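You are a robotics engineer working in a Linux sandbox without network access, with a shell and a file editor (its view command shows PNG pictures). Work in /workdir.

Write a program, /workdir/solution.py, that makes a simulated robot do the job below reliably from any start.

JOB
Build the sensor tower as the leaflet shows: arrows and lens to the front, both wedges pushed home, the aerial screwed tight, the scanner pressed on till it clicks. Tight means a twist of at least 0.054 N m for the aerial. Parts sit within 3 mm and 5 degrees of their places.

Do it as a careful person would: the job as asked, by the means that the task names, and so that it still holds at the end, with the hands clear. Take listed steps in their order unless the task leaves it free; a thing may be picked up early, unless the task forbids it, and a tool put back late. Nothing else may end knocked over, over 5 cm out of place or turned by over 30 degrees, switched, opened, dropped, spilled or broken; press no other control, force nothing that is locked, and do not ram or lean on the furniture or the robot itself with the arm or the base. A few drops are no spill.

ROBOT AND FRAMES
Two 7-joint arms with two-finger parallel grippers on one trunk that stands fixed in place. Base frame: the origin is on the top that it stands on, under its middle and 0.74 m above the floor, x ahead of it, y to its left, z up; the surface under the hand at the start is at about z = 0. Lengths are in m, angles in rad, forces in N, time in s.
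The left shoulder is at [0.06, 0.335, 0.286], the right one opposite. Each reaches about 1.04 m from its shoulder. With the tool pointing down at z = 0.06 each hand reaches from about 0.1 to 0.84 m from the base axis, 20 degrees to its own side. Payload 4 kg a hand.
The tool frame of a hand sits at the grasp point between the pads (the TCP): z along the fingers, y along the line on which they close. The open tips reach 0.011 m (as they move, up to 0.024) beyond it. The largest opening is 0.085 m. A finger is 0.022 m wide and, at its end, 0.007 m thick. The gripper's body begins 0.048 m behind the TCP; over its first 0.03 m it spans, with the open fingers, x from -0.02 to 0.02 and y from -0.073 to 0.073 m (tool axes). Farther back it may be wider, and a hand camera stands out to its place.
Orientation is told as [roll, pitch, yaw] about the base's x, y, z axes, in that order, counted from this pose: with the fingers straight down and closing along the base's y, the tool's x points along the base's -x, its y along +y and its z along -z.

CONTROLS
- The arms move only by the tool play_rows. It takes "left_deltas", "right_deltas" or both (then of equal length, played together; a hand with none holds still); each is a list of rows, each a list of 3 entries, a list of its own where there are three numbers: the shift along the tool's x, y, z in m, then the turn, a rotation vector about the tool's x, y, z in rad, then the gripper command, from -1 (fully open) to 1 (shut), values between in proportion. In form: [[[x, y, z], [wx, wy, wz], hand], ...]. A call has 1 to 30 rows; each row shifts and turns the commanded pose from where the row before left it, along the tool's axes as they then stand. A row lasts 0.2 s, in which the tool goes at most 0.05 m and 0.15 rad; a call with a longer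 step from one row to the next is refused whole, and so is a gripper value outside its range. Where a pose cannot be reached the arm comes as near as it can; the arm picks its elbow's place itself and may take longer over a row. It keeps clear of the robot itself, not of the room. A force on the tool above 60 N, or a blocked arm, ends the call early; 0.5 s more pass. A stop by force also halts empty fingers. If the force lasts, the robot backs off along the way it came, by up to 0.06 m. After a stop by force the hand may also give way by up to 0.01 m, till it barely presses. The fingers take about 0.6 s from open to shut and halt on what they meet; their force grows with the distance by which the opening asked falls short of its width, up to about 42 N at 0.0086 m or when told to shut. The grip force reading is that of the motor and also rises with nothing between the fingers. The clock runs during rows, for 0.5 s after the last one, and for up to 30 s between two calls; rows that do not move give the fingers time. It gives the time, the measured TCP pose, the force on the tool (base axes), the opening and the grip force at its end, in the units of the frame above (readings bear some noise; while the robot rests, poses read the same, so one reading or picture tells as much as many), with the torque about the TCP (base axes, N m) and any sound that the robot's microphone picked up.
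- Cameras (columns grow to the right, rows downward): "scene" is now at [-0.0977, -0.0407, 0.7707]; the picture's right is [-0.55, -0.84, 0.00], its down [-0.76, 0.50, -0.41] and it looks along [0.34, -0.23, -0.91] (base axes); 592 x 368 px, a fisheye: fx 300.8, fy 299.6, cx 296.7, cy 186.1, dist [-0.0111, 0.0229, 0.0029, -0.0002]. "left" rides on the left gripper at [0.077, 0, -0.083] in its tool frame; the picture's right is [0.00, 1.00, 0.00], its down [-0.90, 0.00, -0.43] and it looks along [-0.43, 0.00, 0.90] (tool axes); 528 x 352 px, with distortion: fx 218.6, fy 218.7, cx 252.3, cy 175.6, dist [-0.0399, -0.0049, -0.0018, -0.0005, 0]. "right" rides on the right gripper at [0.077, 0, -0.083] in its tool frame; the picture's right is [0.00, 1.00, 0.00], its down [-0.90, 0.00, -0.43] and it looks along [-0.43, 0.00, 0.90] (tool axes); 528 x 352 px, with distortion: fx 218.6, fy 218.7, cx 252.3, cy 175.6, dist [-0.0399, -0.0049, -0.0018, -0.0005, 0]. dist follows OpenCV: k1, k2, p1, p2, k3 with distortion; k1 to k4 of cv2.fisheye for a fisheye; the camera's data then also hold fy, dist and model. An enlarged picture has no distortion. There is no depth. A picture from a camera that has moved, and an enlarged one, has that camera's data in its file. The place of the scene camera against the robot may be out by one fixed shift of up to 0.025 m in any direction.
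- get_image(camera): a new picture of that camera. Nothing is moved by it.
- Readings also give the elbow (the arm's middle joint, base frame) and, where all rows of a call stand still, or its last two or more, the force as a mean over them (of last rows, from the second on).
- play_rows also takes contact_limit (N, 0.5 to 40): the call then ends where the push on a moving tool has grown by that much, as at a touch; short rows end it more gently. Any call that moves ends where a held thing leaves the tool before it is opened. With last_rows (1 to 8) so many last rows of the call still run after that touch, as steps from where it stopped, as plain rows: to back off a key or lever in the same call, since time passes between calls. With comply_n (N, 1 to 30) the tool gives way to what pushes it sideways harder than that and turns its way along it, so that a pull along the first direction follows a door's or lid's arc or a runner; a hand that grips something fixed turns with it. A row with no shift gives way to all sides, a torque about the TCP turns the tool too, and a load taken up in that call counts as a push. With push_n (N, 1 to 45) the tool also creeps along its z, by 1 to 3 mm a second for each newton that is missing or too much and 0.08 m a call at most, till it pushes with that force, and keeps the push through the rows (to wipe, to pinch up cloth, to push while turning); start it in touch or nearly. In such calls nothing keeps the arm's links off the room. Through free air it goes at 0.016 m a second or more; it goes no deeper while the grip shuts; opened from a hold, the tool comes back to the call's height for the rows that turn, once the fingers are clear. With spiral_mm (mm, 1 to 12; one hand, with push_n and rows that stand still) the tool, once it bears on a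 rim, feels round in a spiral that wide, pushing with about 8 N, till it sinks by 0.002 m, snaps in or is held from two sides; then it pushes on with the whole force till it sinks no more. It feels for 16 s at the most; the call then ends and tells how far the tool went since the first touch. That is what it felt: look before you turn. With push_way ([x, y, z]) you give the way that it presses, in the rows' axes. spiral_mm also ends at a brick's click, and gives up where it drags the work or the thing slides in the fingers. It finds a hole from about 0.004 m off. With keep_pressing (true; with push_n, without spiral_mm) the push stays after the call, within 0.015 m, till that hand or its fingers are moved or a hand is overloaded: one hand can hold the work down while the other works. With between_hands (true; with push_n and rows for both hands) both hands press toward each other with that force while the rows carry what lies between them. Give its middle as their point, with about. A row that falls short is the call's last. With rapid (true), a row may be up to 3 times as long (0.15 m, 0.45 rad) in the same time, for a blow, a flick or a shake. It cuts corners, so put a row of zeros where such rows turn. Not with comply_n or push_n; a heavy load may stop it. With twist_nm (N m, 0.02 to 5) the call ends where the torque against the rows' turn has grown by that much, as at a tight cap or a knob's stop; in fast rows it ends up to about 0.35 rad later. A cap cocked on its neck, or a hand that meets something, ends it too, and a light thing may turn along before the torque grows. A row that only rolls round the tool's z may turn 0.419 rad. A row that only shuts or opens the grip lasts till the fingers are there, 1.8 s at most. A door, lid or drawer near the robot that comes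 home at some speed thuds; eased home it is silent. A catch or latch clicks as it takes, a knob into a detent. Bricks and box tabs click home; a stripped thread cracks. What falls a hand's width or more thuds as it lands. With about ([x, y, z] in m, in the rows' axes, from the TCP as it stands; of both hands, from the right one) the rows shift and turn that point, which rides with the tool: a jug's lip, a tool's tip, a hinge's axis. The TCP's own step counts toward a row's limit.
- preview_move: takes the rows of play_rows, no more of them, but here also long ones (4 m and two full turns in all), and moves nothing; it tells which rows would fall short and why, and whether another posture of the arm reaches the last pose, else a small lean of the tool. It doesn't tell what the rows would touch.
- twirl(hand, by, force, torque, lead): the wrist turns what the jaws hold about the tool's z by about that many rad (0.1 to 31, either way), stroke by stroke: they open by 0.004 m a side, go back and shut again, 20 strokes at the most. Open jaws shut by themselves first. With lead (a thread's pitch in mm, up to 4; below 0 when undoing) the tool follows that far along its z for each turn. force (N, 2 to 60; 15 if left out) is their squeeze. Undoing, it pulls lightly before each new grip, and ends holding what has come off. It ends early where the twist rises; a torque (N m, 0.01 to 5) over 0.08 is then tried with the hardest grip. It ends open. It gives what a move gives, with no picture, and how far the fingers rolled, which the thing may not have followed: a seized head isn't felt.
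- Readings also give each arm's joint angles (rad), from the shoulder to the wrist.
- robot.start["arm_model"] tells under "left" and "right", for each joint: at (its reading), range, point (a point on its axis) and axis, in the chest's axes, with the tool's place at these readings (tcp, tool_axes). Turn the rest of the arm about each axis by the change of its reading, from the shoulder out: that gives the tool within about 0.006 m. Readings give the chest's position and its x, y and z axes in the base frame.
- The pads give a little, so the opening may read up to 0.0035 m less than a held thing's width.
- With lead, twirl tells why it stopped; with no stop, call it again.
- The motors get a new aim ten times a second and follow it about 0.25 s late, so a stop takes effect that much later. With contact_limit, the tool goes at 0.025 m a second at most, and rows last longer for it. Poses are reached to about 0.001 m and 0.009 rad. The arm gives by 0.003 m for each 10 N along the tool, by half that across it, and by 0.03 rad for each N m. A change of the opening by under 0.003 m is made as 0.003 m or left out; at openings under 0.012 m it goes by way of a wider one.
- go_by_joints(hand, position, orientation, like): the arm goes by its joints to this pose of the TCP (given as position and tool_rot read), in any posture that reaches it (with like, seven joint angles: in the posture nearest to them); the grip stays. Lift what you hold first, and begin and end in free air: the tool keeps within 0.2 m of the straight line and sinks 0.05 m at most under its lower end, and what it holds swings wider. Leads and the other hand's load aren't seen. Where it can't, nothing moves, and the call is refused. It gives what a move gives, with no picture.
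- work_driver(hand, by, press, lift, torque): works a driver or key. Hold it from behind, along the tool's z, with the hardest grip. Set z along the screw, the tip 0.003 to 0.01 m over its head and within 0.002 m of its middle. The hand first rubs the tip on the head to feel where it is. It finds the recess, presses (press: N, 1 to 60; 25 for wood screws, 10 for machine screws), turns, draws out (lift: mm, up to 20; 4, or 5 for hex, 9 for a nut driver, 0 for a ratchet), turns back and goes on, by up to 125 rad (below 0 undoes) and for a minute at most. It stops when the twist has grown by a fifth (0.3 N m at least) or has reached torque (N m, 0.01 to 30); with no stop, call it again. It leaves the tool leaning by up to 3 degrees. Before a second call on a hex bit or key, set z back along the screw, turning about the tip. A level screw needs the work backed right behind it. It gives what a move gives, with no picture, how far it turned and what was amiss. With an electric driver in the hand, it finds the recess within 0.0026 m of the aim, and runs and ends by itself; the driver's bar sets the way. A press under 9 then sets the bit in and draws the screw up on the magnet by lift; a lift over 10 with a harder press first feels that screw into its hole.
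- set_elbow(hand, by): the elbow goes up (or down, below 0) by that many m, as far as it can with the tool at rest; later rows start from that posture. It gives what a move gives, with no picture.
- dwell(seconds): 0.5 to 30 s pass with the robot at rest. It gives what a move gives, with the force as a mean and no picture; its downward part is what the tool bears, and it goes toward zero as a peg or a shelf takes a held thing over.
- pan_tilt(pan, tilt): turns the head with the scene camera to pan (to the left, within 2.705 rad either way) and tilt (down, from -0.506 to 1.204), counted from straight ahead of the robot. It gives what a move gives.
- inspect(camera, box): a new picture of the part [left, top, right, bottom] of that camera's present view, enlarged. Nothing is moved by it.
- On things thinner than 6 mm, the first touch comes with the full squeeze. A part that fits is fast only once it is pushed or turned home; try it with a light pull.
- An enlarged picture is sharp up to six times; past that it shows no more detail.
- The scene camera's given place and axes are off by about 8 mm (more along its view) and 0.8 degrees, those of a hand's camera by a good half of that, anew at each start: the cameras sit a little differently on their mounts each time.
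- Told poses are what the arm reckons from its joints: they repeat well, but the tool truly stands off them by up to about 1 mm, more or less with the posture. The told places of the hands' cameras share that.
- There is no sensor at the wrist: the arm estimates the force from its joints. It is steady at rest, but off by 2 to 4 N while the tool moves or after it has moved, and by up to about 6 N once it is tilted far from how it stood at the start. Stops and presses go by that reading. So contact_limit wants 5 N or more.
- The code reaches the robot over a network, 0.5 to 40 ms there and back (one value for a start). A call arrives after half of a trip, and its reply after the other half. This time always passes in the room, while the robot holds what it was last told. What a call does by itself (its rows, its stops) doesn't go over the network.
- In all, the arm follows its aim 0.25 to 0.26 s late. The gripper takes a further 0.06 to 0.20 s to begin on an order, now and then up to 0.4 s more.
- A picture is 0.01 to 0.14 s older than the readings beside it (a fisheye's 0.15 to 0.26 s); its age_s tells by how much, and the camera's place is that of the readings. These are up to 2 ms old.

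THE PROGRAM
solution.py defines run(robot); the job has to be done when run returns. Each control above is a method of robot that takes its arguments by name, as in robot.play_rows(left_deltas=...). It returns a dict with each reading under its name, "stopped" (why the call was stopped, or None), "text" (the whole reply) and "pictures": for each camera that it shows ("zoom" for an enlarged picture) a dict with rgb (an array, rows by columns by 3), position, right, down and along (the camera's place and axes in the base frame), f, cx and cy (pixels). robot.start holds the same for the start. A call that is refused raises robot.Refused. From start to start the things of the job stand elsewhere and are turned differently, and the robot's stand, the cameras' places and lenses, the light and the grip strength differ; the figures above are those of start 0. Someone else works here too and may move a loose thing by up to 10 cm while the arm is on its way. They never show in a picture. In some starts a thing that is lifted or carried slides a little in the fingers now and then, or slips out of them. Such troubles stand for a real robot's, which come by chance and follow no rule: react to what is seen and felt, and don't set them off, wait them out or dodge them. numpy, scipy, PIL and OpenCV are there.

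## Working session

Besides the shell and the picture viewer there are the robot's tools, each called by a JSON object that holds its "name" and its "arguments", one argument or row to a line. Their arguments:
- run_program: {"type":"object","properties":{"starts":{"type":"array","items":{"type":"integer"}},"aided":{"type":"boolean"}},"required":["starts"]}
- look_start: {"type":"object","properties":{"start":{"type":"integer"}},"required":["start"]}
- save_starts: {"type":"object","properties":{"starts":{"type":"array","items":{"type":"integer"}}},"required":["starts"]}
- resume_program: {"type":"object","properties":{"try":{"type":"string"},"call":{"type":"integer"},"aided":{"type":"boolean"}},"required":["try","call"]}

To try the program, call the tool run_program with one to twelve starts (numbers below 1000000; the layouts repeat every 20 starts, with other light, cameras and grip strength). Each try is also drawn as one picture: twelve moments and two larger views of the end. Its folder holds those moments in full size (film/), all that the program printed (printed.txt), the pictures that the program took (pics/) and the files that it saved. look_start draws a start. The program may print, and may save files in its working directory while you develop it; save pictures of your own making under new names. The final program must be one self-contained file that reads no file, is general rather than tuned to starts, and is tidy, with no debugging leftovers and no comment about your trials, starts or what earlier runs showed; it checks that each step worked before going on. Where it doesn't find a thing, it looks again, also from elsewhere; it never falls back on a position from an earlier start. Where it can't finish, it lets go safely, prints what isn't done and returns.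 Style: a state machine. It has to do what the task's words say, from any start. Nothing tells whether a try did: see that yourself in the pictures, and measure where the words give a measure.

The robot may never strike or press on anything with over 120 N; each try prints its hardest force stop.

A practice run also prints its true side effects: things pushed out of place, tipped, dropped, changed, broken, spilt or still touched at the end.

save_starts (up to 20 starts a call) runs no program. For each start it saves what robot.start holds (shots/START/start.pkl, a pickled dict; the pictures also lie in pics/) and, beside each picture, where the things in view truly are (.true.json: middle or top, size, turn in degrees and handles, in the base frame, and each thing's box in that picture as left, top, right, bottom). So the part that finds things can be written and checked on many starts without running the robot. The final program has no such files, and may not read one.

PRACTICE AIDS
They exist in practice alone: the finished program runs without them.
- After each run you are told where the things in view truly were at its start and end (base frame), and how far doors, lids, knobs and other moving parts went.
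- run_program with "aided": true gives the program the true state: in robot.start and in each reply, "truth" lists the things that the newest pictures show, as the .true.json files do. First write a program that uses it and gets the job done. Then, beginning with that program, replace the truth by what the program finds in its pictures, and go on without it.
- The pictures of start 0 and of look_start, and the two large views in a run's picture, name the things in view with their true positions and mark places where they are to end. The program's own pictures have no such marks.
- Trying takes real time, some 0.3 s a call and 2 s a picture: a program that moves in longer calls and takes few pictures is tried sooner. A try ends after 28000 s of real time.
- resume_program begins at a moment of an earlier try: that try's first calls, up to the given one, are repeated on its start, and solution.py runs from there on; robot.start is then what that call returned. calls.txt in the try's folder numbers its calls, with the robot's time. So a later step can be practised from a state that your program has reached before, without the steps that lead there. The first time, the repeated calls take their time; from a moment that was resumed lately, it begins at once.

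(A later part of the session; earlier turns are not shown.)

View /workdir/m.png

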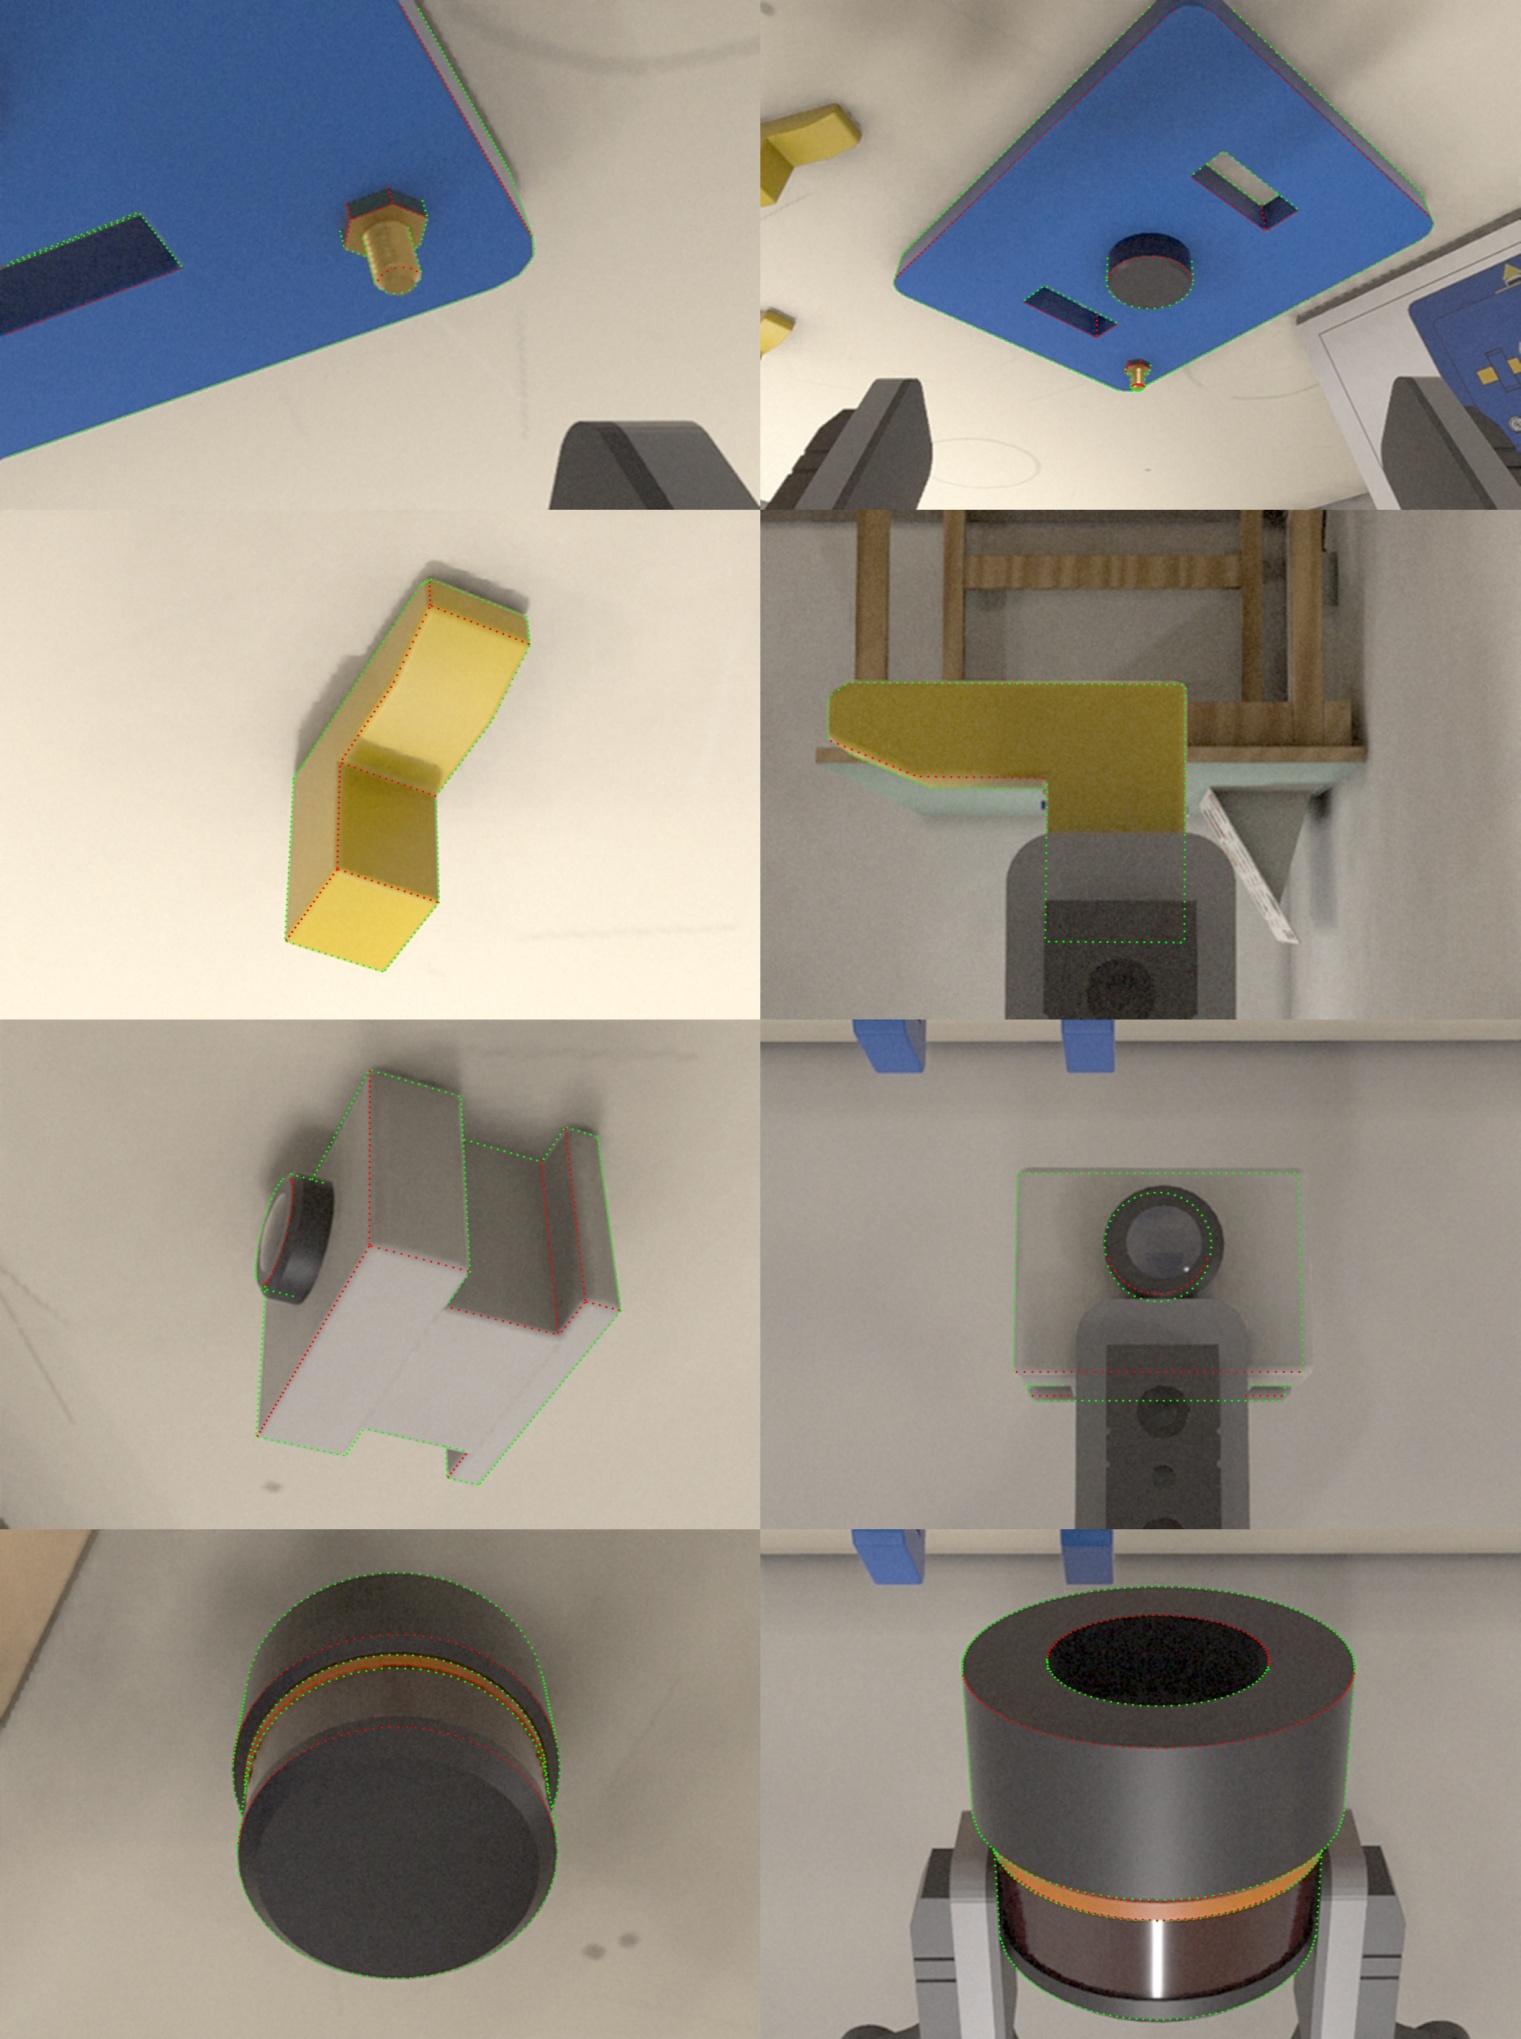

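View /workdir/m2.png

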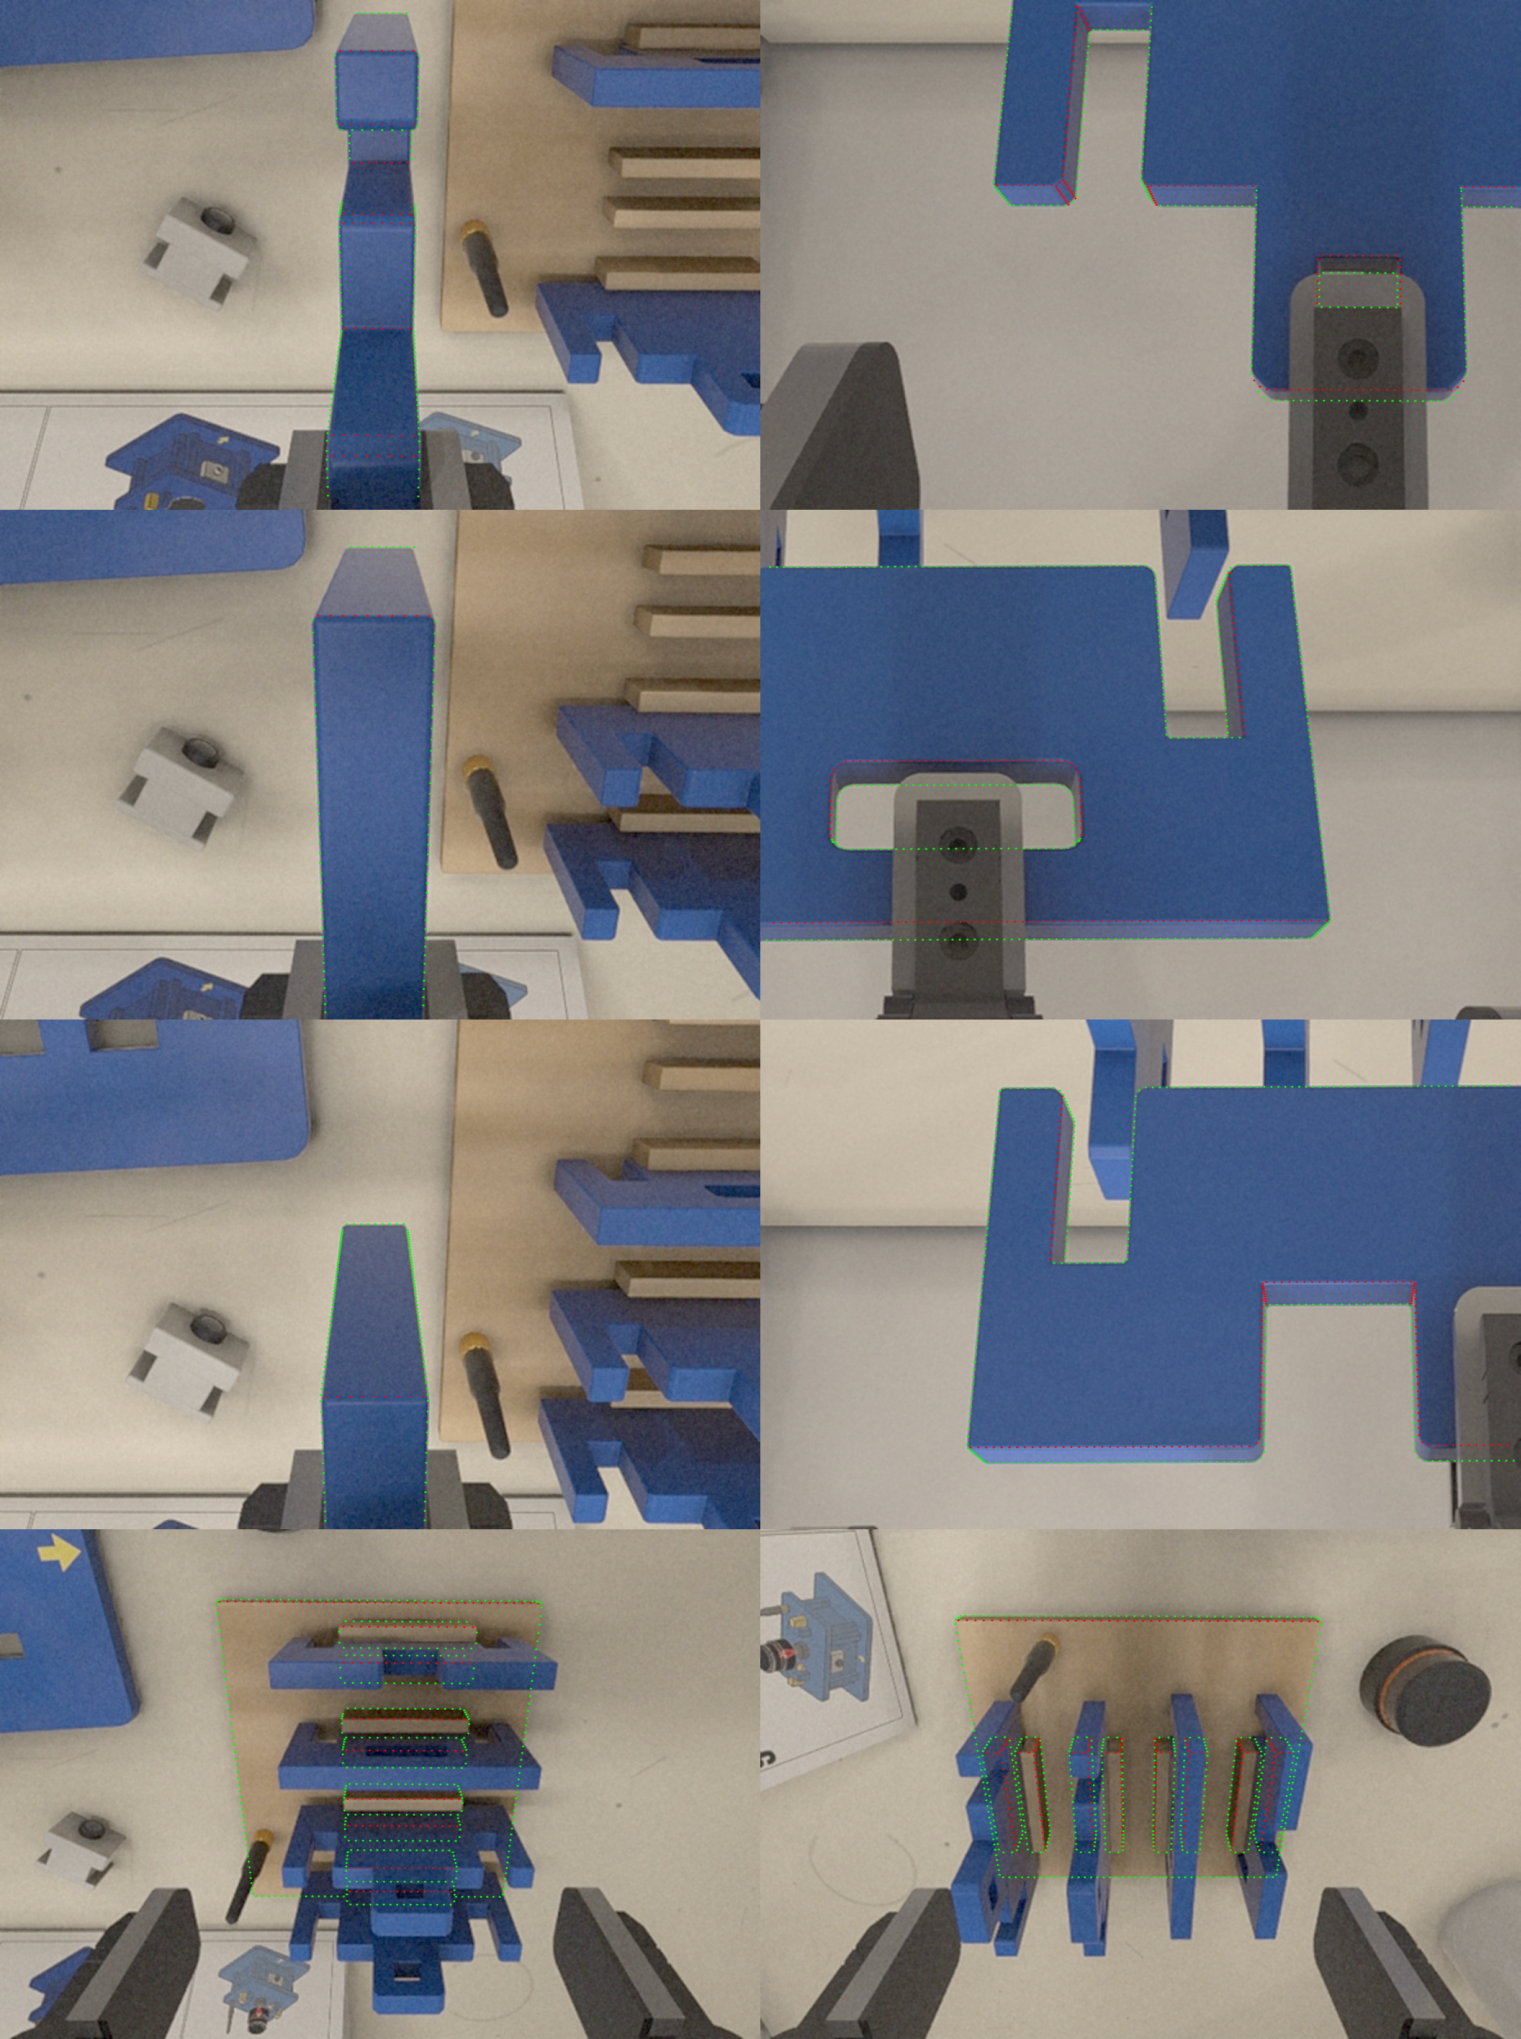

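```bash
cd /workdir && ls -la . dev runs && cat dev/a_geom.py dev/vis1.py
```

```text
.:
total 7216
drwxr-xr-x  7 agent agent    4096 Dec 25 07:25 .
drwxr-xr-x 22 root  root     4096 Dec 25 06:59 ..
-rw-r--r--  1 agent agent    1135 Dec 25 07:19 cal0.pkl
drwxr-xr-x  2 agent agent    4096 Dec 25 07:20 dev
-rw-r--r--  1 agent agent 3424389 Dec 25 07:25 m.png
-rw-r--r--  1 agent agent 3877541 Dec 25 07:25 m2.png
-rw-r--r--  1 agent agent     610 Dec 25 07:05 mont.py
drwxr-xr-x  2 agent agent    4096 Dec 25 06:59 pics
drwxr-xr-x  8 agent agent    4096 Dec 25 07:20 runs
drwxr-xr-x 22 agent agent    4096 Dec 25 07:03 shots
-rw-r--r--  1 agent agent    8554 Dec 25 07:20 solution.py
drwxr-xr-x  3 agent agent    4096 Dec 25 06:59 start0
-rw-r--r--  1 agent agent     792 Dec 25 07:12 t1.py
-rw-r--r--  1 agent agent     288 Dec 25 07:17 t2.py
-rw-r--r--  1 agent agent    1839 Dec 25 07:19 t3.py
-rw-r--r--  1 agent agent     943 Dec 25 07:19 t4.py
-rw-r--r--  1 agent agent    1384 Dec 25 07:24 t5.py
-rw-r--r--  1 agent agent    5830 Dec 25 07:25 t6.py
-rw-r--r--  1 agent agent     715 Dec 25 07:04 tab.py

dev:
total 56
drwxr-xr-x 2 agent agent 4096 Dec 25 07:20 .
drwxr-xr-x 7 agent agent 4096 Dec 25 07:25 ..
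-rw-r--r-- 1 agent agent 7582 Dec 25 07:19 a_geom.py
-rw-r--r-- 1 agent agent 1302 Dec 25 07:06 e1.py
-rw-r--r-- 1 agent agent 1497 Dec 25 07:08 e2.py
-rw-r--r-- 1 agent agent 2071 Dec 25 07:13 e3.py
-rw-r--r-- 1 agent agent 2923 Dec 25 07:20 e4.py
-rw-r--r-- 1 agent agent  132 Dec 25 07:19 hdr.py
-rw-r--r-- 1 agent agent 2394 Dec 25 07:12 kin0.py
-rw-r--r-- 1 agent agent 3237 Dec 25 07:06 lib0.py
-rw-r--r-- 1 agent agent 1841 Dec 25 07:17 meas.py
-rw-r--r-- 1 agent agent 4816 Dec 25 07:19 vis1.py

runs:
total 32
drwxr-xr-x 8 agent agent 4096 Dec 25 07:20 .
drwxr-xr-x 7 agent agent 4096 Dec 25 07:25 ..
drwxr-xr-x 3 agent agent 4096 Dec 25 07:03 002_start1
drwxr-xr-x 4 agent agent 4096 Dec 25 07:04 003_start1
drwxr-xr-x 4 agent agent 4096 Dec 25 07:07 004_start1
drwxr-xr-x 4 agent agent 4096 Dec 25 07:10 005_start1
drwxr-xr-x 4 agent agent 4096 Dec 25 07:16 006_start0
drwxr-xr-x 4 agent agent 4096 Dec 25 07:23 007_start0
# ---------------------------------------------------------------- geometry
# A pose is a 4x4 matrix. Parts are drawn in mm; everything else is in m.

MM = 0.001
DEG = math.pi / 180


def pose(at=(0, 0, 0), turn=(0, 0, 0)):
    """A pose from a place and a rotation vector."""
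    T = np.eye(4)
    T[:3, :3] = cv2.Rodrigues(np.array(turn, float))[0]
    T[:3, 3] = at
    return T


def shift(x=0.0, y=0.0, z=0.0):
    return pose((x, y, z))


def flat(x, y, z, yaw):
    return pose((x, y, z), (0, 0, yaw))


def frame(at, axes):
    T = np.eye(4)
    T[:3, :3], T[:3, 3] = axes, at
    return T


def inv(T):
    return frame(-T[:3, :3].T @ T[:3, 3], T[:3, :3].T)


def apply(T, points):
    return np.asarray(points) @ T[:3, :3].T + T[:3, 3]


def rotvec(T):
    return Rotation.from_matrix(T[:3, :3]).as_rotvec()


def yaw_of(T):
    return math.atan2(T[1, 0], T[0, 0])


def lean_of(T):
    return math.acos(np.clip(T[2, 2], -1, 1))


def wrap(angle):
    return (angle + math.pi) % (2 * math.pi) - math.pi


def unit(v):
    return v / (np.linalg.norm(v, axis=-1, keepdims=True) + 1e-12)


def apart(A, B):
    """The distance and the angle between two poses."""
    return np.linalg.norm(A[:3, 3] - B[:3, 3]), np.linalg.norm(rotvec(inv(A) @ B))


def rect(x0, x1, y0, y1, radius=0.0):
    if not radius:
        return [(x0, y0), (x1, y0), (x1, y1), (x0, y1)]
    r = radius
    centres = [(x1 - r, y0 + r), (x1 - r, y1 - r), (x0 + r, y1 - r), (x0 + r, y0 + r)]
    return [(x + r * math.cos(a), y + r * math.sin(a)) for k, (x, y) in enumerate(centres)
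            for a in np.linspace(k - 1, k, 5) * math.pi / 2]


def disc(radius, x=0.0, y=0.0, sides=32):
    return [(x + radius * math.cos(a), y + radius * math.sin(a))
            for a in np.arange(sides) * 2 * math.pi / sides]


def mirrored(half):
    """A whole outline from its half at x > 0."""
    return list(half) + [(-x, y) for x, y in reversed(half)]


class Prism:
    """An outline with holes (mm), drawn out along the x, y or z axis; with no depth it is a print."""

    AXES = {"z": np.eye(3), "y": np.eye(3)[:, [0, 2, 1]], "x": np.eye(3)[:, [1, 2, 0]]}

    def __init__(self, colour, outline, low, high, axis="z", holes=(), bevel=0.0):
        self.colour, self.axes, self.bevel = colour, self.AXES[axis], bevel * MM
        self.low, self.high = low * MM, high * MM
        self.rings = []
        for k, ring in enumerate([outline, *holes]):
            ring = np.array(ring, float) * MM
            anticlockwise = cv2.contourArea(np.float32(ring / MM), True) > 0
            self.rings.append(ring if anticlockwise == (k == 0) else ring[::-1])
        self.starts = np.vstack(self.rings)
        self.ends = np.vstack([np.roll(ring, -1, 0) for ring in self.rings])
        (x0, y0), (x1, y1) = self.rings[0].min(0), self.rings[0].max(0)
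        self.box = np.array([[x0, y0, self.low], [x1, y1, self.high]])

    def edges(self):
        """Rows of: start, end, the normals of the two faces, bevel, whether it lies in a smooth face."""
        rows, up = [], np.array([0, 0, 1.0])
        for ring in self.rings:
            run = unit(np.roll(ring, -1, 0) - ring)
            out = np.c_[run[:, 1], -run[:, 0], np.zeros(len(ring))]
            for i, (a, b) in enumerate(zip(ring, np.roll(ring, -1, 0))):
                if self.low == self.high:
                    rows.append([*a, self.high, *b, self.high, *up, *up, 0, 0])
                    continue
                rows.append([*a, self.high, *b, self.high, *up, *out[i], self.bevel, 0])
                rows.append([*a, self.low, *b, self.low, *-up, *out[i], self.bevel, 0])
                convex = run[i - 1, 0] * run[i, 1] > run[i - 1, 1] * run[i, 0]
                smooth = run[i - 1] @ run[i] > 0.85
                rows.append([*a, self.low, *a, self.high, *out[i - 1], *out[i],
                             self.bevel * (convex and not smooth), smooth])
        rows = np.array(rows, float)
        rows[:, :12] = (rows[:, :12].reshape(-1, 3) @ self.axes.T).reshape(-1, 12)
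        return rows

    def covers(self, flat_points):
        """Which points of the outline's plane lie in the outline."""
        p, a, b = flat_points[:, None], self.starts, self.ends
        spans = (a[:, 1] > p[..., 1]) != (b[:, 1] > p[..., 1])
        x = a[:, 0] + (p[..., 1] - a[:, 1]) * (b[:, 0] - a[:, 0]) / (b[:, 1] - a[:, 1] + 1e-15)
        return (spans & (p[..., 0] < x)).sum(1) % 2 == 1

    def blocks(self, points, eye):
        """Which lines of sight from the points to the eye pass through this prism."""
        hit = np.zeros(len(points), bool)
        if self.low == self.high:
            return hit
        p = points @ self.axes
        way = eye @ self.axes - p
        t = (self.box[:, None] - p) / np.where(np.abs(way) < 1e-9, 1e-9, way)
        enter, leave = np.maximum(t.min(0).max(1), 0), np.minimum(t.max(0).min(1), 1)
        near = np.flatnonzero(enter < leave)
        if len(near):
            u = p[near, :2] + way[near, :2] * enter[near, None]
            v = p[near, :2] + way[near, :2] * leave[near, None]

            def side(o, d, q):
                return d[..., 0] * (q[..., 1] - o[..., 1]) - d[..., 1] * (q[..., 0] - o[..., 0])

            a, b, u1, v1 = self.starts, self.ends, u[:, None], v[:, None]
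            crosses = ((side(a, b - a, u1) * side(a, b - a, v1) < 0)
                       & (side(u1, v1 - u1, a) * side(u1, v1 - u1, b) < 0))
            hit[near] = crosses.any(1) | self.covers((u + v) / 2)
        return hit


class Shape:
    """A part made of prisms."""

    def __init__(self, *prisms):
        self.prisms = prisms
        rows = [prism.edges() for prism in prisms]
        self.colour = np.concatenate([[prism.colour] * len(r) for prism, r in zip(prisms, rows)])
        rows = np.vstack(rows)
        self.a, self.b, self.n1, self.n2 = (rows[:, k:k + 3] for k in (0, 3, 6, 9))
        self.bevel, self.smooth = rows[:, 12], rows[:, 13] > 0
        self.box = np.array([self.a.min(0), self.a.max(0)])
        self.middle = self.box.mean(0)
        self.corners = np.array(list(itertools.product(*self.box.T)))

    def blocks(self, points, eye):
        return np.any([prism.blocks(points, eye) for prism in self.prisms], axis=0)

    def along_edges(self, spacing):
        """Evenly spread places on the edges, as edge numbers and fractions."""
        counts = np.maximum(1, np.round(np.linalg.norm(self.b - self.a, axis=1) / spacing)).astype(int)
        return (np.repeat(np.arange(len(counts)), counts),
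                np.concatenate([(np.arange(n) + 0.5) / n for n in counts]))

    def outline(self, edge, part, eye):
        """Where these places show from the eye: the point, the edge's direction, the way out of the
        part, whether it is on the silhouette, and whether it can show at all."""
        run = self.b[edge] - self.a[edge]
        point, run = self.a[edge] + run * part[:, None], unit(run)
        n1, n2, sight = self.n1[edge], self.n2[edge], unit(eye - point)
        face1, face2 = (n1 * sight).sum(1) > 0, (n2 * sight).sum(1) > 0
        rim = face1 != face2
        mid, across = unit(n1 + n2), unit(np.cross(run, sight))
        across *= np.where((across * mid).sum(1) < 0, -1, 1)[:, None]
        inset = mid / (mid * n1).sum(1, keepdims=True)
        rounded = point + self.bevel[edge, None] * (np.where(rim[:, None], across, mid) - inset)
        shows = np.where(self.smooth[edge], rim, face1 | face2)
        shows[shows] = ~self.blocks((point + 0.25 * MM * (mid + sight))[shows], eye)
        return rounded, run, across, rim, shows
class View:
    def __init__(self, pic, fix=np.eye(4)):
        self.rgb = np.float32(pic["rgb"])
        axes = np.array([pic["right"], pic["down"], pic["along"]], float).T
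        self.told = frame(pic["position"], Rotation.from_matrix(axes).as_matrix())
        self.T = self.told @ fix
        self.f, self.centre = pic["f"], np.array([pic["cx"], pic["cy"]])
        self.size = np.array(self.rgb.shape[1::-1])

    def pixels(self, local):
        return self.centre + self.f * local[..., :2] / np.maximum(local[..., 2:], 1e-3)

    def project(self, points):
        return self.pixels(apply(inv(self.T), points))


def sample(view, shape, T, others=(), spacing=7.0):
    """T: shape in camera frame."""
    eye = inv(T)[:3, 3]
    edge, part = shape.along_edges(spacing * np.linalg.norm(eye - shape.middle) / view.f)
    point, run, out, rim, shows = shape.outline(edge, part, eye)
    local = apply(T, point)
    uv = view.pixels(local)
    shows &= (local[:, 2] > 0.02) & np.all((uv > 4) & (uv < view.size - 5), axis=1)
    for other, P in others:
        shows[shows] = ~other.blocks(apply(inv(P), local[shows]), inv(P)[:3, 3])
    tangent = view.pixels(apply(T, point + run * 1e-4)) - uv
    shows &= np.linalg.norm(tangent, axis=1) > 0.3e-4 * view.f / np.maximum(local[:, 2], 1e-3)
    normal = unit(tangent)[:, ::-1] * [1, -1]
    outward = ((view.pixels(apply(T, point + out * 1e-4)) - uv) * normal).sum(1)
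    normal *= np.where(outward < 0, -1, 1)[:, None]
    return dict(edge=edge[shows], part=part[shows], point=point[shows], uv=uv[shows], normal=normal[shows], rim=rim[shows])


def steps(view, uv, normal, reach, K=4):
    d = np.arange(-reach - 3, reach + 4, 1.0)
    tangent = normal[:, ::-1] * [1, -1]
    profile = 0
    for s in (-3, -1.5, 0, 1.5, 3):
        at = np.float32(uv[:, None] + d[:, None] * normal[:, None] + s * tangent[:, None])
        profile = profile + cv2.remap(view.rgb, at[..., 0], at[..., 1], cv2.INTER_LINEAR, borderMode=cv2.BORDER_REPLICATE) / 5
    slope = np.linalg.norm(ndimage.gaussian_filter1d(profile, 1.0, axis=1, order=1), axis=2)
    level = ndimage.gaussian_filter1d(profile.mean(2), 2.0, axis=1)
    a, b, c = slope[:, 2:-4], slope[:, 3:-3], slope[:, 4:-2]
    g = b / (level[:, 3:-3] + 30)
    w = np.where((b > a) & (b >= c), g * g / (g * g + 0.035 ** 2), 0)
    at = d[3:-3] + np.clip(0.5 * (a - c) / (a - 2 * b + c - 1e-9), -0.5, 0.5)
    best = np.argsort(-w, axis=1)[:, :K]
    return np.take_along_axis(at, best, 1), np.take_along_axis(w, best, 1)


def draw(view, items, scale=2, gain=1.4):
    im = np.uint8(np.clip(255 * (view.rgb[..., ::-1] / 255) ** (1 / gain), 0, 255))
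    im = cv2.resize(im, None, fx=scale, fy=scale, interpolation=cv2.INTER_CUBIC)
    for shape, T, others in items:
        s = sample(view, shape, T, others, spacing=5)
        for (u, v), r in zip(s["uv"], s["rim"]):
            cv2.circle(im, (int(((u + .5) * scale - .5) * 16), int(((v + .5) * scale - .5) * 16)), 14, (0, 255, 0) if r else (0, 0, 255), -1, cv2.LINE_AA, 4)
    return im


def bundle(obs, x0, sigma, reaches=(16, 8, 4, 3), verbose=True):
    """obs: list of (view, fn(x)->(shape, T in camera), others(x)). Offline tool with shape parameters."""
    x = np.array(x0, float); sigma = np.array(sigma, float)
    for reach in reaches:
        rows = []
        for view, fn, others in obs:
            shape, T = fn(x)
            s = sample(view, shape, T, others(x) if others else ())
            if len(s['uv']) == 0: continue
            at, w = steps(view, s["uv"], s["normal"], reach)
            J = np.zeros((len(at), len(x)))
            for k in np.flatnonzero(sigma > 0):
                y = x.copy(); y[k] += sigma[k] * 0.01
                sh, Tk = fn(y)
                if sh is shape:
                    if np.array_equal(T, Tk): continue
                    pt = s['point']
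                else: pt = sh.outline(s["edge"], s["part"], inv(T)[:3, 3])[0]
                J[:, k] = ((view.pixels(apply(Tk, pt)) - s["uv"]) * s["normal"]).sum(1) / 0.01
            rows.append((at, w, J))
        at, w, J = (np.vstack(r) for r in zip(*rows))
        z0 = np.where(sigma > 0, (x - x0) / np.maximum(sigma, 1e-12), 0); dz = np.zeros(len(x))
        for sc in np.geomspace(reach / 2, max(0.7, reach / 6), 12):
            r = at - (J @ dz)[:, None]
            p = w * np.exp(-0.5 * (r / sc) ** 2); tot = p.sum(1)
            mu = (p * at).sum(1) / (tot + 1e-9); W = tot / (tot + 0.3) * w.max(1) / sc ** 2 * 0.3
            H = J.T @ (J * W[:, None]) + np.eye(len(x))
            dz = np.linalg.solve(H, J.T @ (W * mu) - z0)
        x = x + dz * sigma
        if verbose: print(reach, len(at), 'inl %.2f' % np.mean(tot > 0.3), 'rms %.2f' % np.sqrt(np.sum(W * (mu - J @ dz) ** 2) / W.sum()))
    return x, np.sqrt(np.diag(np.linalg.inv(H))) * sigma
```

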